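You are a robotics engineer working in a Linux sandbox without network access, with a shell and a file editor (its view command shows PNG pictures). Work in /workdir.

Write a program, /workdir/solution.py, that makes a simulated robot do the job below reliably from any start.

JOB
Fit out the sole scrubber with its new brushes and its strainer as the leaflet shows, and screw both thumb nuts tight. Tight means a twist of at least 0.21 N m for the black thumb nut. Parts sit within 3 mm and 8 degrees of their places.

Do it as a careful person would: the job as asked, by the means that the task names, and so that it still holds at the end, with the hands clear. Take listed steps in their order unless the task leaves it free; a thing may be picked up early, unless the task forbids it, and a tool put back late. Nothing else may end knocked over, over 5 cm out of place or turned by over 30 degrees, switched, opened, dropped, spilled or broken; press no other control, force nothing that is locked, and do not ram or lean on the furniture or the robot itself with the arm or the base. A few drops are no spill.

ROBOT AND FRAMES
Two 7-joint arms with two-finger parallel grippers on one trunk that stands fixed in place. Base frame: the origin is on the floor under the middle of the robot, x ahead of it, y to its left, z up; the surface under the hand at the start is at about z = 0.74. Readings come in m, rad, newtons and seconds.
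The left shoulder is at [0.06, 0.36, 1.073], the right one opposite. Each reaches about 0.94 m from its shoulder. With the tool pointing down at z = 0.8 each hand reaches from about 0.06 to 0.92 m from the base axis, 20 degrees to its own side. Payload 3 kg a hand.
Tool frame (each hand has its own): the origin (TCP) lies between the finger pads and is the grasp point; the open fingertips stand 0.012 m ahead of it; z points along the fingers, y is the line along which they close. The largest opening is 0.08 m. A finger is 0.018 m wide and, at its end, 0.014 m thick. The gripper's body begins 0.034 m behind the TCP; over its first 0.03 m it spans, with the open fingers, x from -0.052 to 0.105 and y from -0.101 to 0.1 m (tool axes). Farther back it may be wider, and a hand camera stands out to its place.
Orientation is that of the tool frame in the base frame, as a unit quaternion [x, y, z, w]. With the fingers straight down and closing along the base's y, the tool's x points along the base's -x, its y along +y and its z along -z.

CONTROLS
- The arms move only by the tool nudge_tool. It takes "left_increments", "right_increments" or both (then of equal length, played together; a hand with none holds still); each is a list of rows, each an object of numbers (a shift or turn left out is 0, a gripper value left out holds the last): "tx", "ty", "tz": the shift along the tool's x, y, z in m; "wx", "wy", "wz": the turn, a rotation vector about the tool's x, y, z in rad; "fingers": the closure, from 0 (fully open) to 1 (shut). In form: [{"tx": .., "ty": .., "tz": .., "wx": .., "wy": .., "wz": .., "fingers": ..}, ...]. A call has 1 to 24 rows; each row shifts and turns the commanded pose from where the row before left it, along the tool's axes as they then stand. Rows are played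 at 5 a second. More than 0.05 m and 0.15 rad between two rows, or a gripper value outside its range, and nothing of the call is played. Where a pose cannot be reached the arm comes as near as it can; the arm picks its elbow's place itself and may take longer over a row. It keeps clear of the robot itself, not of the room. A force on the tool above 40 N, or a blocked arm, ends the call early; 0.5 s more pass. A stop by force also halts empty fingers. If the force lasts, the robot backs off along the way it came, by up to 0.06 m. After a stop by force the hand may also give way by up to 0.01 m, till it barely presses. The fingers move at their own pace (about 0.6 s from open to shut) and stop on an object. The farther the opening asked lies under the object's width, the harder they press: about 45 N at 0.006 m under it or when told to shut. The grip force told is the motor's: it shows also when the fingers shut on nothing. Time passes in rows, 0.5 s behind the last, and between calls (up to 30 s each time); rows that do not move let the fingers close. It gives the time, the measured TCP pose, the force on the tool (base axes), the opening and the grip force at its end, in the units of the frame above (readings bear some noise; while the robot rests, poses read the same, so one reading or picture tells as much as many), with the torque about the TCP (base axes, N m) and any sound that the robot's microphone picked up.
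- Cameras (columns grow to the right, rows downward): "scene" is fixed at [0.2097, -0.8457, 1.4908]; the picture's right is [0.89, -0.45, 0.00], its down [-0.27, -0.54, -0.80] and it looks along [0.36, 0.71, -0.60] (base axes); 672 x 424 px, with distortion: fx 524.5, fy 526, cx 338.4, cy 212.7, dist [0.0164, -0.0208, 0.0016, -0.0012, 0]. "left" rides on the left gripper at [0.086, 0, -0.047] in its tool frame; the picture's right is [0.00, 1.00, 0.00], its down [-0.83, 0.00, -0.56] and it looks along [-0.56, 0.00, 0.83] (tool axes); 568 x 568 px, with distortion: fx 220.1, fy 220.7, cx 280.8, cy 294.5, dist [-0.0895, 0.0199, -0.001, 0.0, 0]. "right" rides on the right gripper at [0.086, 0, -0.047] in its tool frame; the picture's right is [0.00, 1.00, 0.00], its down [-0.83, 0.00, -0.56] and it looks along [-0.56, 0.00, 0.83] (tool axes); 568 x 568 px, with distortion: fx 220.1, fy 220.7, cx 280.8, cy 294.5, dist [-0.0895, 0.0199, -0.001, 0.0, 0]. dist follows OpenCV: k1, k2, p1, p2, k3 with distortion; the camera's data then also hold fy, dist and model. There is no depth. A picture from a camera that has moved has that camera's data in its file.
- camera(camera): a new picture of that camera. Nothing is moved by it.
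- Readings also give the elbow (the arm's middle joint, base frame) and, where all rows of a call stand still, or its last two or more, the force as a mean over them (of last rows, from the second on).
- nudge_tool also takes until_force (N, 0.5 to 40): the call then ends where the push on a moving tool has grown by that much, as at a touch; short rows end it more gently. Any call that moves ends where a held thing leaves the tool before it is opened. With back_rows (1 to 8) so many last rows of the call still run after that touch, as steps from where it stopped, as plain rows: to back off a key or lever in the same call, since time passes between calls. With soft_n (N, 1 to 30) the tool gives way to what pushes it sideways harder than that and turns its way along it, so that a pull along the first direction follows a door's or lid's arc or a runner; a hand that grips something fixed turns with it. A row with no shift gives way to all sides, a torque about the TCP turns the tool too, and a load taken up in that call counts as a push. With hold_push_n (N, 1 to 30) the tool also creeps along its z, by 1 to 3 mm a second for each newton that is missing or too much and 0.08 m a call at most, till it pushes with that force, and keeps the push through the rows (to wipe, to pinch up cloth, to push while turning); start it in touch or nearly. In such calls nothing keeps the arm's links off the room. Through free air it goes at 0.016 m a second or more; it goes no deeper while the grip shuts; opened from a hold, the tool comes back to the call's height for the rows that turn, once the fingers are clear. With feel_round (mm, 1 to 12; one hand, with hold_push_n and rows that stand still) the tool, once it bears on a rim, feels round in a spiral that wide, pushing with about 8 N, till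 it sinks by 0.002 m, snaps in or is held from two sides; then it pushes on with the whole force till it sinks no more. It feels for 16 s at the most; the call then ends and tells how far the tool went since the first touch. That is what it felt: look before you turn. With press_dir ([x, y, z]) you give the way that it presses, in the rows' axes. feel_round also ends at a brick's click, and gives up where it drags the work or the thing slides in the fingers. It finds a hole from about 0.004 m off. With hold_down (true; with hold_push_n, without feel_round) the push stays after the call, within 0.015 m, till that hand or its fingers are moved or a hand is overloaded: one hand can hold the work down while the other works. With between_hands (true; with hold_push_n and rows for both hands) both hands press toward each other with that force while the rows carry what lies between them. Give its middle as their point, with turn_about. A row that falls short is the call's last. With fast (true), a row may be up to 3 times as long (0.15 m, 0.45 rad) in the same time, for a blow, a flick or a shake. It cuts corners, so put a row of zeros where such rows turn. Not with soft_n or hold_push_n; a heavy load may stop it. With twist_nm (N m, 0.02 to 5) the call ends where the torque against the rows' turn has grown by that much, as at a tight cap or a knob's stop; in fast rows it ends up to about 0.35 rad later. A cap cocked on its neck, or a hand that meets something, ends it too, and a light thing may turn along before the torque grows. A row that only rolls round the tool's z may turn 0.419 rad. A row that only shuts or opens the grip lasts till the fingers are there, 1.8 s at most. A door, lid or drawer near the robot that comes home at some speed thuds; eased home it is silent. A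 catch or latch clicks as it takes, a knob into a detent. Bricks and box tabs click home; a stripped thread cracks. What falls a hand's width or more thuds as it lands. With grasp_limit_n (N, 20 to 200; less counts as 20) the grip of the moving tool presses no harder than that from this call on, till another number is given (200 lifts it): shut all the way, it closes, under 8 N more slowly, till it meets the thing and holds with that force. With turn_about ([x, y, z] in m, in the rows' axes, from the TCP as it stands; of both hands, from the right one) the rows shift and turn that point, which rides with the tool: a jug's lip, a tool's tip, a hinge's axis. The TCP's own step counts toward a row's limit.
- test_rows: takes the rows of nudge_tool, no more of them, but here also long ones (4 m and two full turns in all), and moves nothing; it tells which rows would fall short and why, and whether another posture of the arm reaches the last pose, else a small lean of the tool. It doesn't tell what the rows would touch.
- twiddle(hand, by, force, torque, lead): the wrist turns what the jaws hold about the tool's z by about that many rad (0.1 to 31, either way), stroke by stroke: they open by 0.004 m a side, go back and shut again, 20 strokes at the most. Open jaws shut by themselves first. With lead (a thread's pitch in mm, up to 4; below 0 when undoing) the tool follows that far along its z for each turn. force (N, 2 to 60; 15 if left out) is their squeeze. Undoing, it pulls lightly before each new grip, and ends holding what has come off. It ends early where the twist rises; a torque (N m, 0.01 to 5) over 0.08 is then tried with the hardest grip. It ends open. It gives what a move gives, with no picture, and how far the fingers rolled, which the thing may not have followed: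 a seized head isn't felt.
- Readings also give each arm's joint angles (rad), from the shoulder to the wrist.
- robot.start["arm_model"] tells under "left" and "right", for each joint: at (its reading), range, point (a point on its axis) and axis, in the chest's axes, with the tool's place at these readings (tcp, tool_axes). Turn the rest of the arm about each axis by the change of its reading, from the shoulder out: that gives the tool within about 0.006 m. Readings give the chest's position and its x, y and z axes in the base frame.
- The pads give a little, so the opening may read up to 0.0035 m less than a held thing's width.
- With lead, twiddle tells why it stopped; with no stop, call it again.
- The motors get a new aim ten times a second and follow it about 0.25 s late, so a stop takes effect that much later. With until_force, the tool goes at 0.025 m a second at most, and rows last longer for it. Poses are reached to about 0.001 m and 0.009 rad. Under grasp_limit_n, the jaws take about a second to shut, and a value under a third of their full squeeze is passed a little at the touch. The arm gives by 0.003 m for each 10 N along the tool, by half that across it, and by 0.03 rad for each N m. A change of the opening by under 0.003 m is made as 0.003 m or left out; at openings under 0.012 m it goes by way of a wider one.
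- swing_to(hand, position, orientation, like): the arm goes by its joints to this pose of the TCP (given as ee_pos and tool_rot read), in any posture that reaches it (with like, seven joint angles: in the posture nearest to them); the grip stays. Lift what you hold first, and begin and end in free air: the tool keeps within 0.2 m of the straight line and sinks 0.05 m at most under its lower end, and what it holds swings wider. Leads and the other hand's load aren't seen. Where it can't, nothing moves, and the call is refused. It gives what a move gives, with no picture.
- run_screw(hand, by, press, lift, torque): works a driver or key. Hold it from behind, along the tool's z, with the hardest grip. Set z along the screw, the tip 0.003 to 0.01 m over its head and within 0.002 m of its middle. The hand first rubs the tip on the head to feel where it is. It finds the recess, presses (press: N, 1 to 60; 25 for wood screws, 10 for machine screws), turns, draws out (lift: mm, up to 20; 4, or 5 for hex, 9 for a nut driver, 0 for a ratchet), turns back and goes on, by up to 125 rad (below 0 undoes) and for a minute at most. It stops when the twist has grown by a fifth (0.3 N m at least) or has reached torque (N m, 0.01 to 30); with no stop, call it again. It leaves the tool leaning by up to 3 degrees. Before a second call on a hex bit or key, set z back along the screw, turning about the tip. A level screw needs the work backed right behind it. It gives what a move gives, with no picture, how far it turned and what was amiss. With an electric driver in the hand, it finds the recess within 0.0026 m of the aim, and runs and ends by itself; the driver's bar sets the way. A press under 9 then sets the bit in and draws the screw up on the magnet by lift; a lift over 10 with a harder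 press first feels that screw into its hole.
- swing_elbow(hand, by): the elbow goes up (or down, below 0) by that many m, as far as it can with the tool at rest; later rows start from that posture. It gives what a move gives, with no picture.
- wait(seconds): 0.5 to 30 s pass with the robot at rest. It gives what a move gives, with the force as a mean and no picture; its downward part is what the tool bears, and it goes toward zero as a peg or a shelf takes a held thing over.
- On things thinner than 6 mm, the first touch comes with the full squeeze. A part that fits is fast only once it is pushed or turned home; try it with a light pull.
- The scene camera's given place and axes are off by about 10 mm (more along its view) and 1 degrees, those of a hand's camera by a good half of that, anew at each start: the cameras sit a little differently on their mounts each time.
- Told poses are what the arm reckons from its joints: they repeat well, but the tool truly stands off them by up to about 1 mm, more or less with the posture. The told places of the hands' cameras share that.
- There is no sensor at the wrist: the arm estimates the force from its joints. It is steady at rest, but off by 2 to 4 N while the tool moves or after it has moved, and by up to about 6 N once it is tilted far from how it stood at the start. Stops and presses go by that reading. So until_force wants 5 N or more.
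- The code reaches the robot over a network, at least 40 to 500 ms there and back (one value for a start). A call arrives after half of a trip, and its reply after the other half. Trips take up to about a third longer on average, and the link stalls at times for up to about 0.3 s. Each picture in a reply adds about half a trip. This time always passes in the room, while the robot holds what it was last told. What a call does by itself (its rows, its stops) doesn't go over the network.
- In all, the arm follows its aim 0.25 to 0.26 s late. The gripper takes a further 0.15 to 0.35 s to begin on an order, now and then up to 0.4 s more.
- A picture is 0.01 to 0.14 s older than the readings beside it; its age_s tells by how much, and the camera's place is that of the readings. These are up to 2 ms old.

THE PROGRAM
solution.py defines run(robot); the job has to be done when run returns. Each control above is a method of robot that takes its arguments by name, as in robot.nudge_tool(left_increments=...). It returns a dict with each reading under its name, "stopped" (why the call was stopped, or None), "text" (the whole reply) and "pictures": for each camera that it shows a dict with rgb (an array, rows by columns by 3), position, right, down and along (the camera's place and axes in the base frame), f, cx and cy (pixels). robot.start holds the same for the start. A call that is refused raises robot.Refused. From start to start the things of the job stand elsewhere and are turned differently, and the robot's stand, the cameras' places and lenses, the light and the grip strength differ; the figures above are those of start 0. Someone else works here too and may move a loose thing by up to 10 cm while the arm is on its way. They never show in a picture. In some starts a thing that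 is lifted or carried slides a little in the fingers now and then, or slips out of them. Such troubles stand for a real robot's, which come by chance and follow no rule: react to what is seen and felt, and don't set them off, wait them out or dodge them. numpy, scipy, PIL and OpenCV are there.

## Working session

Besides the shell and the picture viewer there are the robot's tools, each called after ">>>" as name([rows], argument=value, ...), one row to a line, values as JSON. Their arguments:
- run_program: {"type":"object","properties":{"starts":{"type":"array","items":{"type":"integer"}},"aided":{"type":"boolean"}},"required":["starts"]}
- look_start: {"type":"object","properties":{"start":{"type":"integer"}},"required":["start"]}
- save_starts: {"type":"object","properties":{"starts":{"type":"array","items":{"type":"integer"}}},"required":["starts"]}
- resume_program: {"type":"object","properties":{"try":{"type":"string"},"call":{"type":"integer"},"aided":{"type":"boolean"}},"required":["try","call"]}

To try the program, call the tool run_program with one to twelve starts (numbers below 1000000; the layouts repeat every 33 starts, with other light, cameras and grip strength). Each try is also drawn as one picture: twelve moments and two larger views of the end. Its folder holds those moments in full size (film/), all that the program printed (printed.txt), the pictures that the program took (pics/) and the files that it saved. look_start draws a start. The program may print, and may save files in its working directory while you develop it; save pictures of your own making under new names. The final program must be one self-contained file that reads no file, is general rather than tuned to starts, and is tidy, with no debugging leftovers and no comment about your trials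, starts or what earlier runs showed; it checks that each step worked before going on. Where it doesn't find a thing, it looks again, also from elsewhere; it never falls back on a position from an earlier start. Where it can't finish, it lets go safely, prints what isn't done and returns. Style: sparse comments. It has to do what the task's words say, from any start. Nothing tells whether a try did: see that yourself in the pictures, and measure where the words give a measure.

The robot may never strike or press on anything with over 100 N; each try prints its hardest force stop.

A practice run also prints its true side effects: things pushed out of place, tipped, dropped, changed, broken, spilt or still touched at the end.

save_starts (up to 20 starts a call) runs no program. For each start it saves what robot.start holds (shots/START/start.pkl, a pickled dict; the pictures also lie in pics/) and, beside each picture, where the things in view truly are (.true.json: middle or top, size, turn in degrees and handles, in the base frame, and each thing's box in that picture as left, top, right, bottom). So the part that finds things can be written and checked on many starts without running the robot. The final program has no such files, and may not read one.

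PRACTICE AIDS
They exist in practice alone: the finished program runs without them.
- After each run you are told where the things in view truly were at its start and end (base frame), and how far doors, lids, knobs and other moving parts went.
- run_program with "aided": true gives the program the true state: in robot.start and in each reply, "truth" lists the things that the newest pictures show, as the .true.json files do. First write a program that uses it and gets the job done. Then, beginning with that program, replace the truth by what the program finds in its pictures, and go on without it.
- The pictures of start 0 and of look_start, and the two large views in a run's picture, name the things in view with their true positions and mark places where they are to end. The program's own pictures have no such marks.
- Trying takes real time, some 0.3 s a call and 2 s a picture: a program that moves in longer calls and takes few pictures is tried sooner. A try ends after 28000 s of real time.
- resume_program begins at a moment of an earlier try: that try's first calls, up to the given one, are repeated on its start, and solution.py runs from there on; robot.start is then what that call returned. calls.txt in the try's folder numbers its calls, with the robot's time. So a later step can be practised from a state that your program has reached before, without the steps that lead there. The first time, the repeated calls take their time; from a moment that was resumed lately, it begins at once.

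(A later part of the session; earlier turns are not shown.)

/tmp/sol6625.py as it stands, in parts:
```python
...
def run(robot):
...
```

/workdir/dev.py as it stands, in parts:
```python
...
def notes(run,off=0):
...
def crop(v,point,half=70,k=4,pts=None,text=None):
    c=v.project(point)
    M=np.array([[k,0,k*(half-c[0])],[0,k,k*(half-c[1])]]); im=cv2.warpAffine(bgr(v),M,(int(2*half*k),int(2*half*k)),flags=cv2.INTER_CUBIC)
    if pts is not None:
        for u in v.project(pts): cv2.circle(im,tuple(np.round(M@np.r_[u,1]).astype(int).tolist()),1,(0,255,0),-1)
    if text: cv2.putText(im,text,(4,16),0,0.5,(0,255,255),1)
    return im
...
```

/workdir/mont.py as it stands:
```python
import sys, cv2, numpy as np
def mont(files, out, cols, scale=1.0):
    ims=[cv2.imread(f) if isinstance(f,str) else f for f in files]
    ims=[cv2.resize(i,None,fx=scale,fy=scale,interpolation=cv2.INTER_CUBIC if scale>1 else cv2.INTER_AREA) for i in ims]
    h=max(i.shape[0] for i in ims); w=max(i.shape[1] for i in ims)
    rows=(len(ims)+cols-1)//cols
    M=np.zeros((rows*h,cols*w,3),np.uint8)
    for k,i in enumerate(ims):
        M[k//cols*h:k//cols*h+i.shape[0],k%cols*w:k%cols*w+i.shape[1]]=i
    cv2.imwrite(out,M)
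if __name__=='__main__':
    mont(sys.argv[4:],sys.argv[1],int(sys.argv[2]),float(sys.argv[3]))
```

>>> run_program(starts=[108,119,120,123,101,109,117,118,130,131,100,105])

```text
start 108: the program ran to its end; ended at 1427 s after 638 calls; force stops 0; side effects: none; picture: runs/028_start108/film.png
truly, at the start (base frame, m): splash disc middle [0.799, -0.115, 0.747], turned 86.0 degrees; black brush ring middle [0.777, 0.265, 0.75], turned -68.0 degrees; orange spacer middle [0.512, 0.306, 0.747], turned 50.0 degrees; blue brush ring middle [0.469, 0.104, 0.75], turned -16.0 degrees; orange spacer middle [0.652, 0.139, 0.747], turned -70.0 degrees; white brush ring middle [0.587, 0.198, 0.75], turned -1.0 degrees; clamp flange middle [0.407, 0.243, 0.746], turned 171.0 degrees; red strip brush middle [0.808, 0.16, 0.757], turned -6.0 degrees; splash disc middle [0.49, 0.013, 0.747], turned 119.0 degrees; black brush ring middle [0.767, -0.247, 0.75], turned -176.0 degrees; orange spacer middle [0.708, -0.438, 0.747], turned 71.0 degrees; blue brush ring middle [0.591, -0.428, 0.75], turned 167.0 degrees; orange spacer middle [0.543, -0.287, 0.747], turned -35.0 degrees; white brush ring middle [0.628, -0.535, 0.75], turned 169.0 degrees; clamp flange middle [0.925, -0.41, 0.746], turned -45.0 degrees; red strip brush middle [0.475, -0.393, 0.757], turned 174.0 degrees
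truly, at the end (base frame, m): splash disc middle [0.635, -0.131, 0.797], turned 63.0 degrees; black brush ring middle [0.635, 0.033, 0.814], turned -79.0 degrees; blue brush ring middle [0.635, 0.032, 0.848], turned -16.0 degrees; white brush ring middle [0.635, 0.032, 0.882], turned -11.0 degrees; clamp flange middle [0.635, -0.132, 0.898], turned 161.0 degrees; red strip brush middle [0.635, -0.024, 0.796], turned -90.0 degrees; splash disc middle [0.635, 0.033, 0.797], turned 117.0 degrees; black brush ring middle [0.635, -0.132, 0.814], turned -166.0 degrees; orange spacer middle [0.635, -0.132, 0.831], turned 81.0 degrees; blue brush ring middle [0.635, -0.132, 0.848], turned 175.0 degrees; orange spacer middle [0.635, -0.132, 0.865], turned -45.0 degrees; white brush ring middle [0.635, -0.132, 0.882], turned 179.0 degrees; clamp flange middle [0.635, 0.032, 0.898], turned -70.0 degrees; red strip brush middle [0.635, -0.075, 0.796], turned 90.0 degrees; drain strainer middle [0.557, -0.049, 0.794], turned 122.0 degrees; black thumb nut middle [0.635, 0.032, 0.914], turned -13.0 degrees

start 119: the program ran to its end; ended at 1719 s after 845 calls; force stops 0; side effects: none; picture: runs/028_start119/film.png
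truly, at the start (base frame, m): splash disc middle [0.539, 0.137, 0.747], turned -52.0 degrees; black brush ring middle [0.864, 0.358, 0.75], turned 13.0 degrees; orange spacer middle [0.521, -0.046, 0.747], turned -117.0 degrees; blue brush ring middle [0.847, 0.032, 0.75], turned 5.0 degrees; orange spacer middle [0.693, 0.202, 0.747], turned -110.0 degrees; white brush ring middle [0.464, 0.326, 0.75], turned 130.0 degrees; clamp flange middle [0.852, 0.149, 0.746], turned -79.0 degrees; red strip brush middle [0.755, 0.296, 0.757], turned 171.0 degrees; splash disc middle [0.832, -0.311, 0.747], turned -107.0 degrees; black brush ring middle [0.498, -0.186, 0.75], turned 26.0 degrees; orange spacer middle [0.482, -0.095, 0.747], turned -12.0 degrees; blue brush ring middle [0.842, -0.22, 0.75], turned -83.0 degrees; orange spacer middle [0.724, -0.433, 0.747], turned 124.0 degrees; white brush ring middle [0.757, -0.524, 0.75], turned 138.0 degrees; clamp flange middle [0.66, -0.26, 0.746], turned 124.0 degrees; red strip brush middle [0.817, -0.108, 0.757], turned 26.0 degrees
truly, at the end (base frame, m): splash disc middle [0.685, 0.032, 0.797], turned -46.0 degrees; black brush ring middle [0.685, 0.032, 0.814], turned 4.0 degrees; orange spacer middle [0.685, -0.131, 0.865], turned -117.0 degrees; blue brush ring middle [0.685, 0.031, 0.848], turned 47.0 degrees; white brush ring middle [0.685, 0.032, 0.882], turned 123.0 degrees; clamp flange middle [0.685, 0.033, 0.898], turned -18.0 degrees; red strip brush middle [0.684, -0.024, 0.801], turned 90.0 degrees; splash disc middle [0.685, -0.132, 0.797], turned -97.0 degrees; black brush ring middle [0.685, -0.133, 0.814], turned 24.0 degrees; blue brush ring middle [0.685, -0.132, 0.848], turned -113.0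 degrees; orange spacer middle [0.684, -0.132, 0.831], turned 134.0 degrees; white brush ring middle [0.685, -0.132, 0.882], turned 148.0 degrees; clamp flange middle [0.685, -0.132, 0.898], turned 75.0 degrees; red strip brush middle [0.686, -0.075, 0.796], turned -90.0 degrees; drain strainer middle [0.607, -0.049, 0.794], turned -78.0 degrees; black thumb nut middle [0.685, 0.032, 0.914], turned 115.0 degrees

start 120: the program ran to its end; ended at 1234 s after 571 calls; force stops 0; side effects: none; picture: runs/028_start120/film.png
truly, at the start (base frame, m): splash disc middle [0.807, 0.019, 0.747], turned -59.0 degrees; black brush ring middle [0.69, 0.26, 0.75], turned -45.0 degrees; orange spacer middle [0.719, 0.465, 0.747], turned -90.0 degrees; blue brush ring middle [0.589, 0.472, 0.75], turned 51.0 degrees; orange spacer middle [0.857, 0.312, 0.747], turned 69.0 degrees; white brush ring middle [0.714, 0.163, 0.75], turned 64.0 degrees; clamp flange middle [0.576, 0.157, 0.746], turned -16.0 degrees; red strip brush middle [0.809, 0.131, 0.757], turned -6.0 degrees; splash disc middle [0.459, -0.004, 0.747], turned 23.0 degrees; black brush ring middle [0.634, -0.56, 0.75], turned -101.0 degrees; orange spacer middle [0.904, -0.288, 0.747], turned 14.0 degrees; blue brush ring middle [0.849, -0.461, 0.75], turned 125.0 degrees; orange spacer middle [0.725, -0.185, 0.747], turned -9.0 degrees; white brush ring middle [0.355, -0.396, 0.75], turned -32.0 degrees; clamp flange middle [0.726, -0.251, 0.746], turned 62.0 degrees; red strip brush middle [0.453, -0.181, 0.757], turned 148.0 degrees
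truly, at the end (base frame, m): splash disc middle [0.635, 0.032, 0.797], turned -19.0 degrees; black brush ring middle [0.635, 0.032, 0.814], turned -56.0 degrees; orange spacer middle [0.635, -0.132, 0.831], turned -98.0 degrees; blue brush ring middle [0.635, 0.032, 0.848], turned 42.0 degrees; white brush ring middle [0.635, 0.033, 0.882], turned 34.0 degrees; clamp flange middle [0.635, 0.033, 0.898], turned 24.0 degrees; red strip brush middle [0.635, -0.025, 0.796], turned 91.0 degrees; splash disc middle [0.635, -0.132, 0.797], turned 27.0 degrees; black brush ring middle [0.635, -0.132, 0.814], turned -91.0 degrees; blue brush ring middle [0.634, -0.132, 0.848], turned 136.0 degrees; white brush ring middle [0.635, -0.132, 0.882], turned -63.0 degrees; clamp flange middle [0.635, -0.132, 0.898], turned 81.0 degrees; red strip brush middle [0.635, -0.075, 0.796], turned 90.0 degrees; drain strainer middle [0.556, -0.05, 0.794], turned 87.0 degrees; black thumb nut middle [0.635, 0.032, 0.914], turned -46.0 degrees

start 123: the program ran to its end; ended at 1649 s after 851 calls; force stops 0; side effects: none; picture: runs/028_start123/film.png
truly, at the start (base frame, m): splash disc middle [0.578, 0.538, 0.747], turned 144.0 degrees; black brush ring middle [0.467, 0.32, 0.75], turned 128.0 degrees; orange spacer middle [0.709, 0.369, 0.747], turned -131.0 degrees; blue brush ring middle [0.739, 0.291, 0.75], turned 174.0 degrees; orange spacer middle [0.797, 0.515, 0.747], turned 28.0 degrees; white brush ring middle [0.756, 0.607, 0.75], turned 76.0 degrees; clamp flange middle [0.531, 0.446, 0.746], turned -139.0 degrees; red strip brush middle [0.704, 0.442, 0.757], turned 77.0 degrees; splash disc middle [0.763, 0.203, 0.747], turned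 99.0 degrees; black brush ring middle [0.656, -0.036, 0.75], turned 15.0 degrees; orange spacer middle [0.536, -0.279, 0.747], turned -178.0 degrees; blue brush ring middle [0.567, -0.051, 0.75], turned -94.0 degrees; orange spacer middle [0.748, 0.072, 0.747], turned 125.0 degrees; white brush ring middle [0.487, -0.179, 0.75], turned -168.0 degrees; clamp flange middle [0.756, -0.093, 0.746], turned 55.0 degrees; red strip brush middle [0.815, 0.073, 0.757], turned -170.0 degrees
truly, at the end (base frame, m): splash disc middle [0.635, 0.232, 0.797], turned 146.0 degrees; black brush ring middle [0.635, 0.231, 0.814], turned 129.0 degrees; blue brush ring middle [0.635, 0.232, 0.848], turned -175.0 degrees; white brush ring middle [0.636, 0.232, 0.882], turned 76.0 degrees; clamp flange middle [0.636, 0.232, 0.898], turned -147.0 degrees; red strip brush middle [0.635, 0.175, 0.796], turned 89.0 degrees; splash disc middle [0.635, 0.068, 0.797], turned 110.0 degrees; black brush ring middle [0.635, 0.068, 0.814], turned -45.0 degrees; blue brush ring middle [0.635, 0.068, 0.848], turned -134.0 degrees; white brush ring middle [0.635, 0.068, 0.882], turned -167.0 degrees; clamp flange middle [0.635, 0.068, 0.898], turned 54.0 degrees; red strip brush middle [0.636, 0.125, 0.796], turned -90.0 degrees; drain strainer middle [0.556, 0.15, 0.794], turned -89.0 degrees; black thumb nut middle [0.635, 0.232, 0.914], turned -167.0 degrees; black thumb nut middle [0.635, 0.068, 0.914], turned 24.0 degrees; wheeled truck middle [0.63, -0.875, 0.782], turned 90.0 degrees

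start 101: the program ran to its end; ended at 1300 s after 625 calls; force stops 0; side effects: none; picture: runs/028_start101/film.png
truly, at the start (base frame, m): splash disc middle [0.558, 0.09, 0.747], turned 126.0 degrees; black brush ring middle [0.716, 0.31, 0.75], turned -178.0 degrees; orange spacer middle [0.442, 0.092, 0.747], turned -83.0 degrees; blue brush ring middle [0.554, 0.351, 0.75], turned 99.0 degrees; orange spacer middle [0.384, 0.198, 0.747], turned 51.0 degrees; white brush ring middle [0.749, 0.217, 0.75], turned -3.0 degrees; clamp flange middle [0.795, 0.111, 0.746], turned 54.0 degrees; red strip brush middle [0.761, -0.021, 0.757], turned -37.0 degrees; splash disc middle [0.403, -0.162, 0.747], turned 39.0 degrees; black brush ring middle [0.79, -0.409, 0.75], turned -105.0 degrees; orange spacer middle [0.652, -0.365, 0.747], turned 95.0 degrees; blue brush ring middle [0.489, -0.517, 0.75], turned 79.0 degrees; orange spacer middle [0.776, -0.159, 0.747], turned -179.0 degrees; white brush ring middle [0.806, -0.5, 0.75], turned 110.0 degrees; clamp flange middle [0.565, -0.385, 0.746], turned -63.0 degrees; red strip brush middle [0.776, -0.307, 0.757], turned 152.0 degrees
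truly, at the end (base frame, m): splash disc middle [0.635, -0.068, 0.797], turned 135.0 degrees; black brush ring middle [0.635, -0.068, 0.814], turned 172.0 degrees; blue brush ring middle [0.635, -0.068, 0.848], turned 89.0 degrees; orange spacer middle [0.635, -0.232, 0.831], turned 39.0 degrees; white brush ring middle [0.635, -0.068, 0.882], turned -14.0 degrees; clamp flange middle [0.635, -0.068, 0.898], turned 55.0 degrees; red strip brush middle [0.634, -0.125, 0.796], turned -90.0 degrees; splash disc middle [0.635, -0.232, 0.797], turned 29.0 degrees; black brush ring middle [0.635, -0.232, 0.814], turned -85.0 degrees; blue brush ring middle [0.635, -0.232, 0.848], turned 89.0 degrees; orange spacer middle [0.635, -0.232, 0.865], turned -151.0 degrees; white brush ring middle [0.635, -0.232, 0.882], turned 110.0 degrees; clamp flange middle [0.635, -0.232, 0.898], turned -35.0 degrees; red strip brush middle [0.634, -0.175, 0.796], turned 90.0 degrees; drain strainer middle [0.557, -0.15, 0.794], turned 128.0 degrees; black thumb nut middle [0.635, -0.068, 0.914], turned 81.0 degrees

start 109: the program ran to its end; ended at 1399 s after 670 calls; force stops 0; side effects: none; picture: runs/028_start109/film.png
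truly, at the start (base frame, m): splash disc middle [0.637, 0.367, 0.747], turned 160.0 degrees; black brush ring middle [0.544, 0.356, 0.75], turned -10.0 degrees; orange spacer middle [0.551, 0.235, 0.747], turned 141.0 degrees; blue brush ring middle [0.647, 0.263, 0.75], turned 148.0 degrees; orange spacer middle [0.756, 0.13, 0.747], turned 100.0 degrees; white brush ring middle [0.455, 0.206, 0.75], turned 69.0 degrees; clamp flange middle [0.882, 0.341, 0.746], turned 64.0 degrees; red strip brush middle [0.767, 0.221, 0.757], turned 129.0 degrees; splash disc middle [0.456, -0.077, 0.747], turned -118.0 degrees; black brush ring middle [0.462, 0.069, 0.75], turned -155.0 degrees; orange spacer middle [0.827, -0.029, 0.747], turned -38.0 degrees; blue brush ring middle [0.672, -0.161, 0.75], turned 64.0 degrees; orange spacer middle [0.837, -0.37, 0.747], turned 113.0 degrees; white brush ring middle [0.668, -0.442, 0.75], turned 91.0 degrees; clamp flange middle [0.8, -0.088, 0.746], turned -113.0 degrees; red strip brush middle [0.777, -0.301, 0.757], turned 66.0 degrees
truly, at the end (base frame, m): splash disc middle [0.635, 0.132, 0.797], turned 152.0 degrees; black brush ring middle [0.635, -0.032, 0.814], turned -20.0 degrees; blue brush ring middle [0.635, 0.132, 0.848], turned -162.0 degrees; white brush ring middle [0.635, 0.132, 0.882], turned 68.0 degrees; clamp flange middle [0.635, 0.133, 0.898], turned 63.0 degrees; red strip brush middle [0.634, 0.076, 0.796], turned 90.0 degrees; splash disc middle [0.635, -0.032, 0.797], turned -118.0 degrees; black brush ring middle [0.635, 0.132, 0.814], turned -155.0 degrees; orange spacer middle [0.635, -0.032, 0.865], turned 8.0 degrees; blue brush ring middle [0.635, -0.032, 0.848], turned 114.0 degrees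; white brush ring middle [0.635, -0.032, 0.882], turned 101.0 degrees; clamp flange middle [0.635, -0.032, 0.898], turned -113.0 degrees; red strip brush middle [0.635, 0.025, 0.796], turned 90.0 degrees; drain strainer middle [0.557, 0.05, 0.794], turned -71.0 degrees; black thumb nut middle [0.635, 0.132, 0.914], turned -33.0 degrees; black thumb nut middle [0.635, -0.032, 0.914], turned -129.0 degrees

start 117: the program ran to its end; ended at 1326 s after 651 calls; force stops 2, the hardest at 40 N; side effects: none; picture: runs/028_start117/film.png
truly, at the start (base frame, m): splash disc middle [0.496, -0.088, 0.747], turned 64.0 degrees; black brush ring middle [0.512, 0.499, 0.75], turned -16.0 degrees; orange spacer middle [0.832, 0.3, 0.747], turned 73.0 degrees; blue brush ring middle [0.583, 0.343, 0.75], turned -135.0 degrees; orange spacer middle [0.742, 0.096, 0.747], turned -104.0 degrees; white brush ring middle [0.769, 0.011, 0.75], turned -53.0 degrees; clamp flange middle [0.823, 0.522, 0.746], turned 157.0 degrees; red strip brush middle [0.416, 0.184, 0.757], turned 153.0 degrees; splash disc middle [0.356, -0.169, 0.747], turned 55.0 degrees; black brush ring middle [0.783, -0.433, 0.75], turned 77.0 degrees; orange spacer middle [0.472, -0.173, 0.747], turned 90.0 degrees; blue brush ring middle [0.59, -0.212, 0.75], turned 107.0 degrees; orange spacer middle [0.724, -0.11, 0.747], turned 97.0 degrees; white brush ring middle [0.689, -0.236, 0.75], turned -159.0 degrees; clamp flange middle [0.54, -0.466, 0.746], turned 87.0 degrees; red strip brush middle [0.814, -0.275, 0.757], turned 74.0 degrees
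truly, at the end (base frame, m): splash disc middle [0.635, -0.032, 0.797], turned 64.0 degrees; black brush ring middle [0.635, 0.132, 0.814], turned -29.0 degrees; blue brush ring middle [0.635, 0.132, 0.848], turned -145.0 degrees; white brush ring middle [0.635, -0.032, 0.882], turned -22.0 degrees; clamp flange middle [0.635, 0.132, 0.898], turned 136.0 degrees; red strip brush middle [0.635, 0.025, 0.796], turned 90.0 degrees; splash disc middle [0.635, 0.132, 0.797], turned 63.0 degrees; black brush ring middle [0.635, -0.031, 0.814], turned 87.0 degrees; blue brush ring middle [0.635, -0.032, 0.848], turned 117.0 degrees; orange spacer middle [0.635, -0.032, 0.865], turned 108.0 degrees; white brush ring middle [0.635, 0.132, 0.882], turned -150.0 degrees; clamp flange middle [0.635, -0.032, 0.898], turned 97.0 degrees; red strip brush middle [0.635, 0.075, 0.796], turned 90.0 degrees; drain strainer middle [0.557, 0.05, 0.794], turned -31.0 degrees; black thumb nut middle [0.635, -0.032, 0.914], turned 6.0 degrees; black thumb nut middle [0.635, 0.132, 0.914], turned -5.0 degrees

start 118: the program ran to its end; ended at 1598 s after 779 calls; force stops 0; side effects: none; picture: runs/028_start118/film.png
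truly, at the start (base frame, m): splash disc middle [0.476, 0.246, 0.747], turned 23.0 degrees; black brush ring middle [0.776, 0.252, 0.75], turned -45.0 degrees; orange spacer middle [0.378, 0.335, 0.747], turned -167.0 degrees; blue brush ring middle [0.473, 0.135, 0.75], turned 142.0 degrees; orange spacer middle [0.525, 0.442, 0.747], turned -111.0 degrees; white brush ring middle [0.866, 0.425, 0.75], turned -155.0 degrees; clamp flange middle [0.378, 0.092, 0.746], turned 93.0 degrees; red strip brush middle [0.648, 0.319, 0.757], turned 28.0 degrees; splash disc middle [0.708, -0.383, 0.747], turned -88.0 degrees; black brush ring middle [0.722, -0.226, 0.75], turned 114.0 degrees; orange spacer middle [0.753, -0.001, 0.747], turned 20.0 degrees; blue brush ring middle [0.504, -0.127, 0.75], turned 35.0 degrees; orange spacer middle [0.706, -0.157, 0.747], turned -176.0 degrees; white brush ring middle [0.831, -0.219, 0.75], turned -130.0 degrees; clamp flange middle [0.534, -0.367, 0.746], turned -38.0 degrees; red strip brush middle [0.785, 0.086, 0.757], turned -143.0 degrees
truly, at the end (base frame, m): splash disc middle [0.635, 0.132, 0.797], turned 10.0 degrees; black brush ring middle [0.635, 0.132, 0.814], turned -54.0 degrees; blue brush ring middle [0.635, 0.132, 0.848], turned 143.0 degrees; white brush ring middle [0.635, 0.132, 0.882], turned -166.0 degrees; clamp flange middle [0.635, 0.131, 0.898], turned 98.0 degrees; red strip brush middle [0.635, 0.074, 0.796], turned 90.0 degrees; splash disc middle [0.635, -0.032, 0.797], turned -79.0 degrees; black brush ring middle [0.635, -0.032, 0.814], turned 145.0 degrees; orange spacer middle [0.635, -0.032, 0.865], turned -131.0 degrees; blue brush ring middle [0.635, -0.033, 0.848], turned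 34.0 degrees; white brush ring middle [0.635, -0.032, 0.882], turned -130.0 degrees; clamp flange middle [0.635, -0.033, 0.898], turned -28.0 degrees; red strip brush middle [0.634, 0.025, 0.796], turned -91.0 degrees; drain strainer middle [0.557, 0.049, 0.794], turned -24.0 degrees; black thumb nut middle [0.635, 0.132, 0.914], turned 107.0 degrees; black thumb nut middle [0.635, -0.032, 0.914], turned -141.0 degrees

start 130: the program ran to its end; ended at 1965 s after 1000 calls; force stops 0; side effects: none; picture: runs/028_start130/film.png
truly, at the start (base frame, m): splash disc middle [0.582, 0.432, 0.747], turned 172.0 degrees; black brush ring middle [0.786, 0.394, 0.75], turned 102.0 degrees; orange spacer middle [0.593, 0.282, 0.747], turned 129.0 degrees; blue brush ring middle [0.673, 0.395, 0.75], turned -102.0 degrees; orange spacer middle [0.776, 0.066, 0.747], turned 116.0 degrees; white brush ring middle [0.746, 0.241, 0.75], turned 1.0 degrees; clamp flange middle [0.374, 0.106, 0.746], turned 171.0 degrees; red strip brush middle [0.509, 0.332, 0.757], turned -113.0 degrees; splash disc middle [0.602, -0.419, 0.747], turned -101.0 degrees; black brush ring middle [0.344, -0.153, 0.75], turned -150.0 degrees; orange spacer middle [0.88, -0.206, 0.747], turned -137.0 degrees; blue brush ring middle [0.658, -0.186, 0.75], turned 25.0 degrees; orange spacer middle [0.834, -0.029, 0.747], turned 7.0 degrees; white brush ring middle [0.688, -0.397, 0.75], turned 16.0 degrees; clamp flange middle [0.461, -0.09, 0.746], turned 6.0 degrees; red strip brush middle [0.911, -0.306, 0.757], turned -130.0 degrees
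truly, at the end (base frame, m): splash disc middle [0.635, 0.132, 0.797], turned 166.0 degrees; black brush ring middle [0.635, -0.031, 0.814], turned 93.0 degrees; orange spacer middle [0.635, 0.133, 0.831], turned 158.0 degrees; blue brush ring middle [0.635, 0.133, 0.848], turned -112.0 degrees; orange spacer middle [0.635, 0.132, 0.865], turned -105.0 degrees; white brush ring middle [0.635, 0.133, 0.882], turned -10.0 degrees; clamp flange middle [0.635, 0.133, 0.898], turned 171.0 degrees; red strip brush middle [0.636, 0.075, 0.796], turned -89.0 degrees; splash disc middle [0.635, -0.032, 0.797], turned -91.0 degrees; black brush ring middle [0.635, 0.132, 0.814], turned -143.0 degrees; orange spacer middle [0.635, -0.031, 0.831], turned -128.0 degrees; blue brush ring middle [0.635, -0.032, 0.848], turned 33.0 degrees; orange spacer middle [0.636, -0.032, 0.865], turned -25.0 degrees; white brush ring middle [0.635, -0.032, 0.882], turned 26.0 degrees; clamp flange middle [0.635, -0.032, 0.898], turned 8.0 degrees; red strip brush middle [0.634, 0.025, 0.796], turned -90.0 degrees

start 131: the program ran to its end; ended at 1728 s after 746 calls; force stops 0; side effects: none; picture: runs/028_start131/film.png
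truly, at the start (base frame, m): splash disc middle [0.473, 0.2, 0.747], turned -28.0 degrees; black brush ring middle [0.72, 0.484, 0.75], turned 46.0 degrees; orange spacer middle [0.666, 0.314, 0.747], turned -161.0 degrees; blue brush ring middle [0.821, 0.392, 0.75], turned 39.0 degrees; orange spacer middle [0.737, 0.579, 0.747], turned 71.0 degrees; white brush ring middle [0.375, 0.26, 0.75], turned -76.0 degrees; clamp flange middle [0.576, 0.463, 0.746], turned 82.0 degrees; red strip brush middle [0.75, 0.222, 0.757], turned -10.0 degrees; splash disc middle [0.656, -0.261, 0.747], turned -50.0 degrees; black brush ring middle [0.632, -0.396, 0.75], turned -141.0 degrees; orange spacer middle [0.454, -0.08, 0.747], turned -147.0 degrees; blue brush ring middle [0.47, 0.094, 0.75], turned 119.0 degrees; orange spacer middle [0.538, -0.115, 0.747], turned -156.0 degrees; white brush ring middle [0.887, -0.191, 0.75], turned 172.0 degrees; clamp flange middle [0.369, -0.214, 0.746], turned 40.0 degrees; red strip brush middle [0.657, -0.139, 0.757], turned -135.0 degrees
truly, at the end (base frame, m): splash disc middle [0.635, 0.182, 0.797], turned -18.0 degrees; black brush ring middle [0.635, 0.182, 0.814], turned 46.0 degrees; blue brush ring middle [0.634, 0.182, 0.848], turned 59.0 degrees; white brush ring middle [0.635, 0.018, 0.882], turned -86.0 degrees; clamp flange middle [0.634, 0.182, 0.898], turned 82.0 degrees; red strip brush middle [0.635, 0.125, 0.796], turned -90.0 degrees; splash disc middle [0.635, 0.018, 0.797], turned -42.0 degrees; black brush ring middle [0.635, 0.018, 0.814], turned -124.0 degrees; blue brush ring middle [0.635, 0.018, 0.848], turned 110.0 degrees; white brush ring middle [0.635, 0.183, 0.882], turned 174.0 degrees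; clamp flange middle [0.634, 0.018, 0.898], turned 50.0 degrees; red strip brush middle [0.636, 0.075, 0.796], turned -90.0 degrees; drain strainer middle [0.557, 0.1, 0.794], turned 45.0 degrees; black thumb nut middle [0.635, 0.182, 0.914], turned -127.0 degrees; black thumb nut middle [0.635, 0.018, 0.914], turned 115.0 degrees; wheeled truck middle [0.63, -0.925, 0.782], turned 90.0 degrees

start 100: the program ran to its end; ended at 1544 s after 720 calls; force stops 0; side effects: none; picture: runs/028_start100/film.png
truly, at the start (base frame, m): splash disc middle [0.684, 0.032, 0.747], turned 176.0 degrees; black brush ring middle [0.473, 0.153, 0.75], turned 92.0 degrees; orange spacer middle [0.785, -0.076, 0.747], turned 8.0 degrees; blue brush ring middle [0.512, 0.029, 0.75], turned -40.0 degrees; orange spacer middle [0.631, 0.284, 0.747], turned -126.0 degrees; white brush ring middle [0.658, 0.133, 0.75], turned 54.0 degrees; clamp flange middle [0.773, 0.328, 0.746], turned 12.0 degrees; red strip brush middle [0.792, 0.03, 0.757], turned -165.0 degrees; splash disc middle [0.467, -0.078, 0.747], turned 175.0 degrees; black brush ring middle [0.44, -0.474, 0.75], turned 145.0 degrees; orange spacer middle [0.743, -0.169, 0.747], turned -65.0 degrees; blue brush ring middle [0.594, -0.399, 0.75], turned 143.0 degrees; orange spacer middle [0.806, -0.184, 0.747], turned -96.0 degrees; white brush ring middle [0.665, -0.538, 0.75], turned -52.0 degrees; clamp flange middle [0.772, -0.464, 0.746], turned 1.0 degrees; red strip brush middle [0.703, -0.377, 0.757], turned 125.0 degrees
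truly, at the end (base frame, m): splash disc middle [0.635, -0.068, 0.797], turned -115.0 degrees; black brush ring middle [0.635, -0.067, 0.814], turned 94.0 degrees; blue brush ring middle [0.634, -0.068, 0.848], turned -30.0 degrees; white brush ring middle [0.635, -0.068, 0.882], turned 53.0 degrees; clamp flange middle [0.635, -0.068, 0.898], turned 2.0 degrees; red strip brush middle [0.634, -0.125, 0.796], turned -90.0 degrees; splash disc middle [0.635, -0.232, 0.797], turned 170.0 degrees; black brush ring middle [0.635, -0.232, 0.814], turned 141.0 degrees; orange spacer middle [0.635, -0.232, 0.865], turned -77.0 degrees; blue brush ring middle [0.635, -0.232, 0.848], turned 143.0 degrees; orange spacer middle [0.635, -0.232, 0.831], turned -116.0 degrees; white brush ring middle [0.635, -0.232, 0.882], turned -52.0 degrees; clamp flange middle [0.635, -0.232, 0.898], turned 0.0 degrees; red strip brush middle [0.635, -0.175, 0.796], turned 90.0 degrees; drain strainer middle [0.557, -0.15, 0.794], turned 47.0 degrees; black thumb nut middle [0.635, -0.068, 0.914], turned 69.0 degrees

start 105: the program ran to its end; ended at 1202 s after 551 calls; force stops 0; side effects: none; picture: runs/028_start105/film.png
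truly, at the start (base frame, m): splash disc middle [0.628, 0.088, 0.747], turned 85.0 degrees; black brush ring middle [0.43, 0.05, 0.75], turned 159.0 degrees; orange spacer middle [0.731, 0.111, 0.747], turned 2.0 degrees; blue brush ring middle [0.685, 0.212, 0.75], turned -113.0 degrees; orange spacer middle [0.548, 0.261, 0.747], turned -105.0 degrees; white brush ring middle [0.701, 0.344, 0.75], turned -91.0 degrees; clamp flange middle [0.81, 0.138, 0.746], turned 86.0 degrees; red strip brush middle [0.849, 0.214, 0.757], turned 105.0 degrees; splash disc middle [0.823, -0.159, 0.747], turned 170.0 degrees; black brush ring middle [0.491, -0.238, 0.75], turned 8.0 degrees; orange spacer middle [0.839, -0.299, 0.747], turned 85.0 degrees; blue brush ring middle [0.866, -0.517, 0.75], turned -67.0 degrees; orange spacer middle [0.703, -0.291, 0.747], turned -50.0 degrees; white brush ring middle [0.708, -0.485, 0.75], turned -25.0 degrees; clamp flange middle [0.552, -0.554, 0.746], turned -166.0 degrees; red strip brush middle [0.631, -0.368, 0.757], turned 161.0 degrees
truly, at the end (base frame, m): splash disc middle [0.685, -0.018, 0.797], turned 135.0 degrees; black brush ring middle [0.685, -0.018, 0.814], turned 158.0 degrees; blue brush ring middle [0.685, -0.018, 0.848], turned -124.0 degrees; white brush ring middle [0.685, -0.017, 0.882], turned -101.0 degrees; clamp flange middle [0.685, -0.018, 0.898], turned 87.0 degrees; red strip brush middle [0.685, -0.075, 0.796], turned 90.0 degrees; splash disc middle [0.685, -0.182, 0.797], turned 152.0 degrees; black brush ring middle [0.685, -0.182, 0.814], turned 8.0 degrees; orange spacer middle [0.685, -0.182, 0.831], turned 77.0 degrees; blue brush ring middle [0.685, -0.182, 0.848], turned -58.0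 degrees; orange spacer middle [0.685, -0.182, 0.865], turned -120.0 degrees; white brush ring middle [0.685, -0.182, 0.882], turned -25.0 degrees; clamp flange middle [0.685, -0.182, 0.898], turned -156.0 degrees; red strip brush middle [0.686, -0.125, 0.796], turned 90.0 degrees; drain strainer middle [0.607, -0.101, 0.794], turned 53.0 degrees; black thumb nut middle [0.685, -0.018, 0.914], turned -127.0 degrees
```

```bash
cd /workdir; python ev.py 028 2>&1 | cut -c1-330
```

```text
== runs/028_start100 
102 red strip brush r1 (0.73,-0.36) y36 t10>10 r0 gap-29.2 MISHAP the fingers did not close on it; i i S18/18 
359 blue ring r0 (0.59,-0.40) y0 t0>0 r0 peck 
387 blue ring l0 (0.51,0.03) y-20 t0>0 r0 peck 
566 thumb nut r0 (0.80,-0.34) y0 t0>0 r0 thud STOP stopped in row 8 (right hand): the held thing left the tool; the ; TRAVEL stopped in row 8 (right hand): the held thing left the tool; th; MISHAP it slipped from the fingers; i i i i i i S2/2
== runs/028_start101 
127 red strip brush r0 (0.75,-0.03) y54 t0>0 r0 STAGE gap-29.2 MISHAP the fingers did not close on it; i S17/17 
252 black ring l0 (0.72,0.31) y0 t0>0 r0 peck 
486 white ring l0 (0.75,0.22) y0 t0>0 r0 peck
== runs/028_start105 
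371 spacer r1 (0.70,-0.29) y70 t-5>-5 r0 peck
== runs/028_start108 
SHORT [0.477, 0.62, 1.042, 0.004, -0.002, -0.002] [0.48, 0.62, 1.04, 0; S18/19 
156 splash disc r1 (0.80,-0.11) y40 t-5>-5 r0 MISHAP none is to be seen; i i S15/15 
232 splash disc r0 (0.43,0.05) y20 t0>0 r0 thud 
535 clamp flange r7 (0.92,-0.41) y40 t-28>-28 r-8 STAGE 
600 thumb nut l0 (0.67,0.41) y0 t0>0 r0 peck peck
== runs/028_start109 
268 spacer l0 (0.55,0.24) y-50 t0>0 r0 gap-23.0 MISHAP the fingers did not close on it; i i i i S11/11 
368 blue ring r0 (0.67,-0.16) y-40 t0>0 r0 peck 
397 blue ring l0 (0.65,0.26) y-60 t0>0 r0 peck 
454 spacer r5 (0.83,-0.03) y20 t-12>-12 r8 STAGE 
594 thumb nut l0 (0.60,0.46) y0 t0>0 r0 peck peck peck 
635 thumb nut r0 (0.79,-0.16) y0 t0>0 r0 peck
== runs/028_start117 
197 black ring l0 (0.51,0.50) y0 t0>0 r0 STOP stopped in row 17 (left hand): the force on the tool passed its l; DESCENT [-0.1, 0.9, 18.2, -0.0, 0.0, -4.0] [-1.0, -0.6, 2.6]; MISHAP something is in the hand's way; i i i S14/14 
480 white ring l4 (0.77,0.01) y-60 t-5>-5 r-8 STAGE 
574 thumb nut l0 (0.64,0.56) y0 t0>0 r0 peck peck peck peck
== runs/028_start118 
77 strainer l14 (0.81,-0.01) y-170 t35>35 r0 peck peck peck peck peck peck peck peck peck peck peck peck peck peck peck peck peck peck peck peck MISHAP it does not go into its place; i i i i i i S19/19 
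271 strainer r5 (0.81,-0.01) y30 t-10>-10 r0 peck 
323 red strip brush l0 (0.79,0.09) y-53 t-3>-3 r0 STAGE 
339 red strip brush l13 (0.69,0.30) y0 t10>10 r0 peck 
369 splash disc l0 (0.48,0.24) y0 t0>0 r0 peck 
545 blue ring l0 (0.47,0.13) y-10 t-5>-5 r0 peck
== runs/028_start119 
104 red strip brush l2 (0.76,0.33) y81 t5>5 r0 peck peck 
288 spacer l0 (0.69,0.20) y0 t0>0 r0 STOP stopped in row 4 (left hand): the held thing left the tool; the c; TRAVEL stopped in row 4 (left hand): the held thing left the tool; the; MISHAP it slipped from the fingers; i i i []0:.25,89:.54 S11/11 
415 blue ring l10 (0.84,0.04) y-50 t-25>-25 r-8 STAGE 
478 spacer l8 (0.68,0.19) y3 t-28>52 r0 STAGE SHORT [0.287, -0.374, 0.979, -0.344, -0.085, 0.001] [0.285, -0.384, 0.; TRAVEL the arm fell short [0.298, -0.35, 0.988, -0.332, -0.078, 0.005]; SHORT [0.285, -0.384, 0.959, -1.745, -0.089, 0.006] [0.285, -0.384, 0.; TRAVEL the arm fell short [0.283, -0.383, 0.979, -1.745, -0.087, -0.
660 clamp flange l2 (0.85,0.15) y-20 t-15>-15 r0 thud STOP stopped in row 6 (left hand): the held thing left the tool; the c; TRAVEL stopped in row 6 (left hand): the held thing left the tool; the; MISHAP it slipped from the fingers; i i i i i SHORT [0.281, -0.45, 0.981, -1.064, -0.087, -0.007] [0.271, -0.028, 0.; i S3/3
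== runs/028_start120 
128 red strip brush l6 (0.81,0.13) y-96 t-3>-3 r16 STAGE 
387 spacer r4 (0.73,-0.18) y10 t20>20 r0 seated0.52/0.51
== runs/028_start123 
77 strainer r0 (0.73,-0.02) y0 t0>0 r0 gap-13.0 MISHAP the fingers did not close on it; i i i i i i S19/19 
157 strainer r1 (0.79,-0.03) y10 t-10>-10 r0 peck 
187 red strip brush l0 (0.74,0.43) y-13 t10>10 r0 thud STOP stopped in row 8 (left hand): the held thing left the tool; the c; TRAVEL stopped in row 8 (left hand): the held thing left the tool; the; MISHAP it slipped from the fingers; i i i i S18/18 
292 red strip brush l17 (0.81,0.11) y-80 t-15>-15 r8 STAGE 
556 spacer l4 (0.75,0.07) y-170 t-10>-10 r0 peck peck peck 
644 clamp flange l0 (0.53,0.45) y0 t0>0 r0 peck peck peck peck peck peck peck peck peck peck peck peck 
810 thumb nut l0 (0.55,0.37) y-40 t0>0 r0 peck peck
== runs/028_start130 
321 blue ring r0 (0.66,-0.18) y30 t0>0 r0 gap-56.0 MISHAP the fingers did not close on it; i S9/9 
376 blue ring r0 (0.73,-0.23) y0 t0>0 r0 STOP stopped in row 2 (right hand): the held thing left the tool; the ; MISHAP it slipped from the fingers; i S9/9 
482 spacer r8 (0.83,-0.03) y20 t-15>-15 r8 STAGE 
619 thumb nut l0 (0.69,0.54) y0 t0>0 r0 peck peck peck peck peck peck peck peck peck peck peck peck peck peck peck peck peck peck peck peck thud STOP stopped in row 12 (left hand): the held thing left the tool; the ; TRAVEL stopped in row 12 (left hand): the held thing left the tool; th; MISHAP it does not go into its place; []0
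859 thumb nut l102 (0.88,0.52) y0 t-35>70 r8 STAGE gap-2.1 i i i i i i S1/1 
952 thumb nut l0 (0.70,0.51) y0 t0>0 r0 peck peck peck
== runs/028_start131 
103 red strip brush r1 (0.68,-0.16) y-45 t5>5 r0 gap-29.2 MISHAP the fingers did not close on it; i i i i S18/18 
200 red strip brush l7 (0.75,0.22) y79 t12>12 r-8 STAGE 
217 red strip brush l13 (0.48,0.39) y0 t10>10 r0 peck 
246 splash disc r0 (0.66,-0.26) y0 t0>0 r0 thud 
320 black ring r0 (0.63,-0.40) y0 t0>0 r0 thud STOP stopped in row 10 (right hand): the held thing left the tool; the; TRAVEL stopped in row 10 (right hand): the held thing left the tool; t; MISHAP it slipped from the fingers; i i i i S13/13 
492 blue ring l0 (0.82,0.39) y-20 t-5>-5 r0 peck 
701 thumb nut r1 (0.86,-0.34) y0 t-12>-12 r0 STAGE
```

```bash
cd /workdir && sed -n '/^104 red/,/^15[0-9] /p' runs/028_start119/log.txt | cut -c1-190 | head -16; echo; sed -n '/^77 strainer/,/MISHAP/p' runs/028_start118/log.txt | cut -c1-190 | head -12; head -2 runs/028_start118/log.txt; echo;  sed -n '/^644 clamp/,/seated/p' runs/028_start123/log.txt | cut -c1-190; head -2 runs/028_start123/log.txt; echo; sed -n '/^619 thumb/,/MISHAP/p' runs/028_start130/log.txt | cut -c1-190;  head -2 runs/028_start130/log.txt
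```

```text
104 red strip brush left 1.7 [0.76, 0.333, 0.772, 1.417, 0.087, 0.0] [0.72, -0.024, 0.809, -0.001, 0.087, 0.0] Place
107  look 0.65 [-0.4, -0.4] q [-0.1, 0.7, 0.1, 1.6, -0.0, 0.9, 1.4] w 6
112  gap -1.0 [-1.316, -0.62, -0.448] 32.7
116  body [-0.1, -0.0] 0.0005 q [0.3, 0.9, 0.4, 0.9, -0.3, 1.4, 0.6] w 10
121  in [0.0, 0.0] True [0.3, -0.5, 7.2] 5 [1.0, -1.5, -1.5]
127  in [-1.2, 0.0] True [-1.8, -0.6, 6.2] 5 [0.6, -2.2, 0.2]
132  in [1.2, 0.0] False [1.232, -0.48, 0.823] 5 [0.8, -1.9, 7.4]
137  seated 0.43 0.00
137 red strip brush right 16.5 [0.802, -0.075, 0.772, 2.006, 0.175, 0.0] [0.722, -0.075, 0.81, -0.001, 0.175, 0.0] Place
142  look 0.64 [0.3, 0.1] q [0.2, 1.1, 0.3, 0.9, -0.5, 1.2, -1.4] w 8
147  gap -1.3 [-0.404, 0.151, 1.01] 32.8
152  body [0.2, -0.0] 0.0003 q [0.2, 0.8, 0.2, 1.2, -0.1, 1.4, 0.4] w 7

77 strainer left 14.4 [0.813, -0.009, 0.767, -2.967, 0.611, 0.0] [0.557, 0.048, 0.805, -2.443, 0.611, 0.0] Place
81  look 0.32 [3.6, 0.7] q [0.2, 1.1, 0.5, 1.1, -1.2, 0.8, -1.8] w 6
86  gap -0.0 [-0.8, -1.2, -0.523] 25.0
90  body [0.1, -0.2] 0.0001 q [0.1, 0.3, 0.7, 2.1, -1.0, 1.0, -1.1] w 1
96  in [0.0, 0.0] True [0.7, 0.0, 10.6] 5 [0.6, -1.7, 1.7]
102  in [-1.2, 0.0] True [0.9, 0.5, 10.4] 5 [-0.6, -0.2, 1.7]
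106  in [1.2, 0.0] True [-1.2, -0.8, 10.2] 5 [-0.8, 0.2, 1.1]
111  in [0.0, -1.2] True [-0.6, 0.8, 9.9] 5 [-0.5, -1.2, 1.4]
115  in [0.0, 1.2] True [0.5, -0.8, 10.2] 5 [-0.5, -0.4, 2.2]
119  in [-1.2, -1.2] True [0.0, 1.2, 9.9] 5 [0.2, -1.0, 1.7]
123  in [-1.2, 1.2] True [1.9, -0.1, 10.2] 5 [-0.5, 0.0, 2.0]
127  in [1.2, -1.2] True [-1.7, 0.1, 9.9] 5 [0.0, -0.2, 1.7]
20 cal left [9.2, -0.3, -3.5, 3.3, 15.7, 1.1] [0.615, 0.048, 0.79] 0.0012 True
40 cal right [6.4, 3.8, -1.0, 4.5, 10.1, -19.5] [0.615, 0.049, 0.79] -0.0005 True

644 clamp flange left 0.0 [0.53, 0.445, 0.754, 0.0, 0.0, 0.0] [0.634, 0.232, 0.906, 0.0, 0.0, 0.0] Place
648  look 0.47 [0.9, 0.5] q [0.1, 0.2, -0.3, 2.5, 0.1, 0.5, -0.3] w 8
653  gap -1.0 [0.2, -0.1, 0.129] 40.2
657  body [-0.2, 0.2] 0.0009 q [0.4, 0.2, -0.1, 2.0, 0.0, 0.9, 0.2] w 2
665  in [0.0, 0.0] True [0.4, 0.6, 4.3] 4 [-0.3, 0.4, -0.7]
673  in [-1.2, 0.0] True [-0.8, 0.3, 4.8] 4 [5.4, 4.5, -2.0]
681  in [1.2, 0.0] True [0.7, 0.2, 4.1] 4 [-5.7, 3.1, -0.1]
689  in [0.0, -1.2] True [0.0, -0.3, 4.3] 4 [-1.2, 2.2, -1.0]
694  in [0.0, 1.2] True [0.2, 0.8, 4.3] 4 [-1.2, 1.2, -2.0]
702  in [-1.2, -1.2] True [-0.1, -0.1, 4.0] 4 [0.0, 0.8, -1.2]
710  in [-1.2, 1.2] True [-0.4, 0.8, 4.3] 4 [4.1, -3.6, 6.0]
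718  in [1.2, -1.2] True [0.2, -0.4, 4.3] 4 [-1.1, 0.6, -1.4]
726  in [1.2, 1.2] True [0.5, 0.9, 4.2] 4 [-1.0, 0.4, -1.1]
734  in [-2.4, 0.0] True [-0.8, 0.4, 4.1] 4 [0.6, 1.2, -1.0]
742  in [2.4, 0.0] True [2.5, 0.2, 5.2] 4 [0.1, 1.2, -0.8]
746  in [-2.4, -1.2] True [0.5, 0.1, 7.8] 4 [-0.7, 1.7, -1.2]
754  in [-2.4, 1.2] True [-0.07, 0.537, 3.601] 4 [0.0, 1.3, 0.7]
759  seated 0.47 0.11
20 cal left [2.8, 4.4, -4.1, -13.3, -2.5, -1.3] [0.615, 0.15, 0.79] 0.0037 True
40 cal right [9.0, 2.7, 7.2, 1.9, 1.7, -11.0] [0.615, 0.15, 0.789] 0.0099 True

619 thumb nut left 0.0 [0.695, 0.539, 0.756, 0.0, 0.0, 0.0] [0.634, 0.134, 0.923, -0.175, 0.0, 0.0] Place
623  look 0.58 [-0.4, -0.2] q [-0.6, 0.6, 0.3, 1.8, -0.3, 0.8, -0.1] w 14
628  gap -0.1 [0.6, -0.0, 0.996] 32.3
632  body [-0.5, -0.0] 0.0003 q [-0.2, 0.4, 0.6, 1.9, -0.3, 0.9, 0.4] w 14
639  in [0.0, 0.0] True [0.1, -0.4, 18.8] 10 [0.1, 0.0, 1.0]
648  in [-1.2, 0.0] True [-1.1, 0.3, 18.9] 10 [-0.4, 0.2, 1.2]
654  in [1.2, 0.0] True [1.1, -0.1, 18.8] 10 [0.3, -0.7, 0.4]
658  in [0.0, -1.2] True [-0.2, -0.9, 18.9] 10 [-0.2, -1.0, 0.7]
663  in [0.0, 1.2] True [0.1, 1.1, 18.8] 10 [0.1, -0.2, 1.3]
671  in [-1.2, -1.2] True [-1.1, -1.3, 18.7] 10 [0.0, -1.2, -0.4]
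675  in [-1.2, 1.2] True [-1.1, 1.4, 18.7] 10 [-0.5, -0.2, 1.2]
683  in [1.2, -1.2] True [0.7, -2.1, 12.1] 10 [-0.8, -3.3, 1.6]
691  in [1.2, 1.2] True [0.8, -1.6, 12.1] 10 [-0.9, -4.0, 1.4]
699  in [-2.4, 0.0] True [-5.2, 5.3, 18.6] 10 [0.3, -2.2, 2.0]
705  in [2.4, 0.0] True [2.5, 0.0, 19.8] 10 [0.0, 0.2, 0.8]
709  in [-2.4, -1.2] True [-1.7, -1.3, 13.7] 10 [3.7, -2.0, 0.4]
715  in [-2.4, 1.2] True [-2.4, 2.1, 19.0] 10 [-0.8, -0.5, 3.5]
720  in [2.4, -1.2] True [2.7, -2.1, 20.0] 10 [-0.6, -0.8, 0.4]
724  in [2.4, 1.2] True [2.5, 0.5, 19.7] 10 [-0.5, 0.0, 1.0]
730  in [-3.6, 0.0] True [-3.3, 0.2, 18.6] 10 [-0.2, -1.2, 1.6]
735  in [3.6, 0.0] True [3.5, -1.1, 19.8] 10 [-0.1, -0.1, 0.3]
740  in [-3.6, -1.2] True [-3.7, -0.8, 18.0] 10 [-0.2, 0.2, -0.4]
744  in [-3.6, 1.2] True [-3.3, 2.1, 19.0] 10 [-0.1, -0.6, 1.6]
748  in [3.6, -1.2] True [3.2, -2.0, 20.2] 10 [-1.4, 0.4, 0.6]
752  in [3.6, 1.2] True [4.3, 0.9, 20.3] 10 [0.3, 0.5, 0.7]
754   SOUND heard: thud
754   STOP stopped in row 12 (left hand): the held thing left the tool; the commanded pose is now the measured one
754   TRAVEL stopped in row 12 (left hand): the held thing left the tool; the commanded pose is now the measured one [0.69, 0.495, 0.98, -0.024, 0.0, 0.0] [0.695, 0.539, 0.796, 0.0, 0.0, 0.0
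754  MISHAP it does not go into its place
20 cal left [-0.4, 7.7, 3.6, 9.5, -1.6, 10.1] [0.614, 0.052, 0.789] -0.005 True
40 cal right [2.8, 5.1, 1.0, -0.6, -3.1, 14.4] [0.615, 0.05, 0.79] -0.0021 True
```

```bash
cd /workdir && cat > t21.py <<'E'
from dev import *
def pair(run,call):
    ns=notes(run); i=min(k for k,n in enumerate(ns) if n['label']=='grip' and n['call']>call)
    g=ns[i]; o=next(n for n in ns[i:] if n['label']=='over'); 
    out=[]
    for n in (g,o):
        v=n.v; out.append(crop(v,v.tcp+v.tool@[0,0,0.008],half=75,k=2.6,text=run[-3:]+' '+n['label']))
    return out
ims=[]
for r,c in(('028_start119',104),('028_start118',77),('028_start123',644),('028_start130',619),('028_start117',574),('028_start109',594),('028_start123',556),('028_start108',600)): ims+=pair(r,c)
mont(ims,'v/a.png',4)
E
python t21.py
```

```text
(no output)
```

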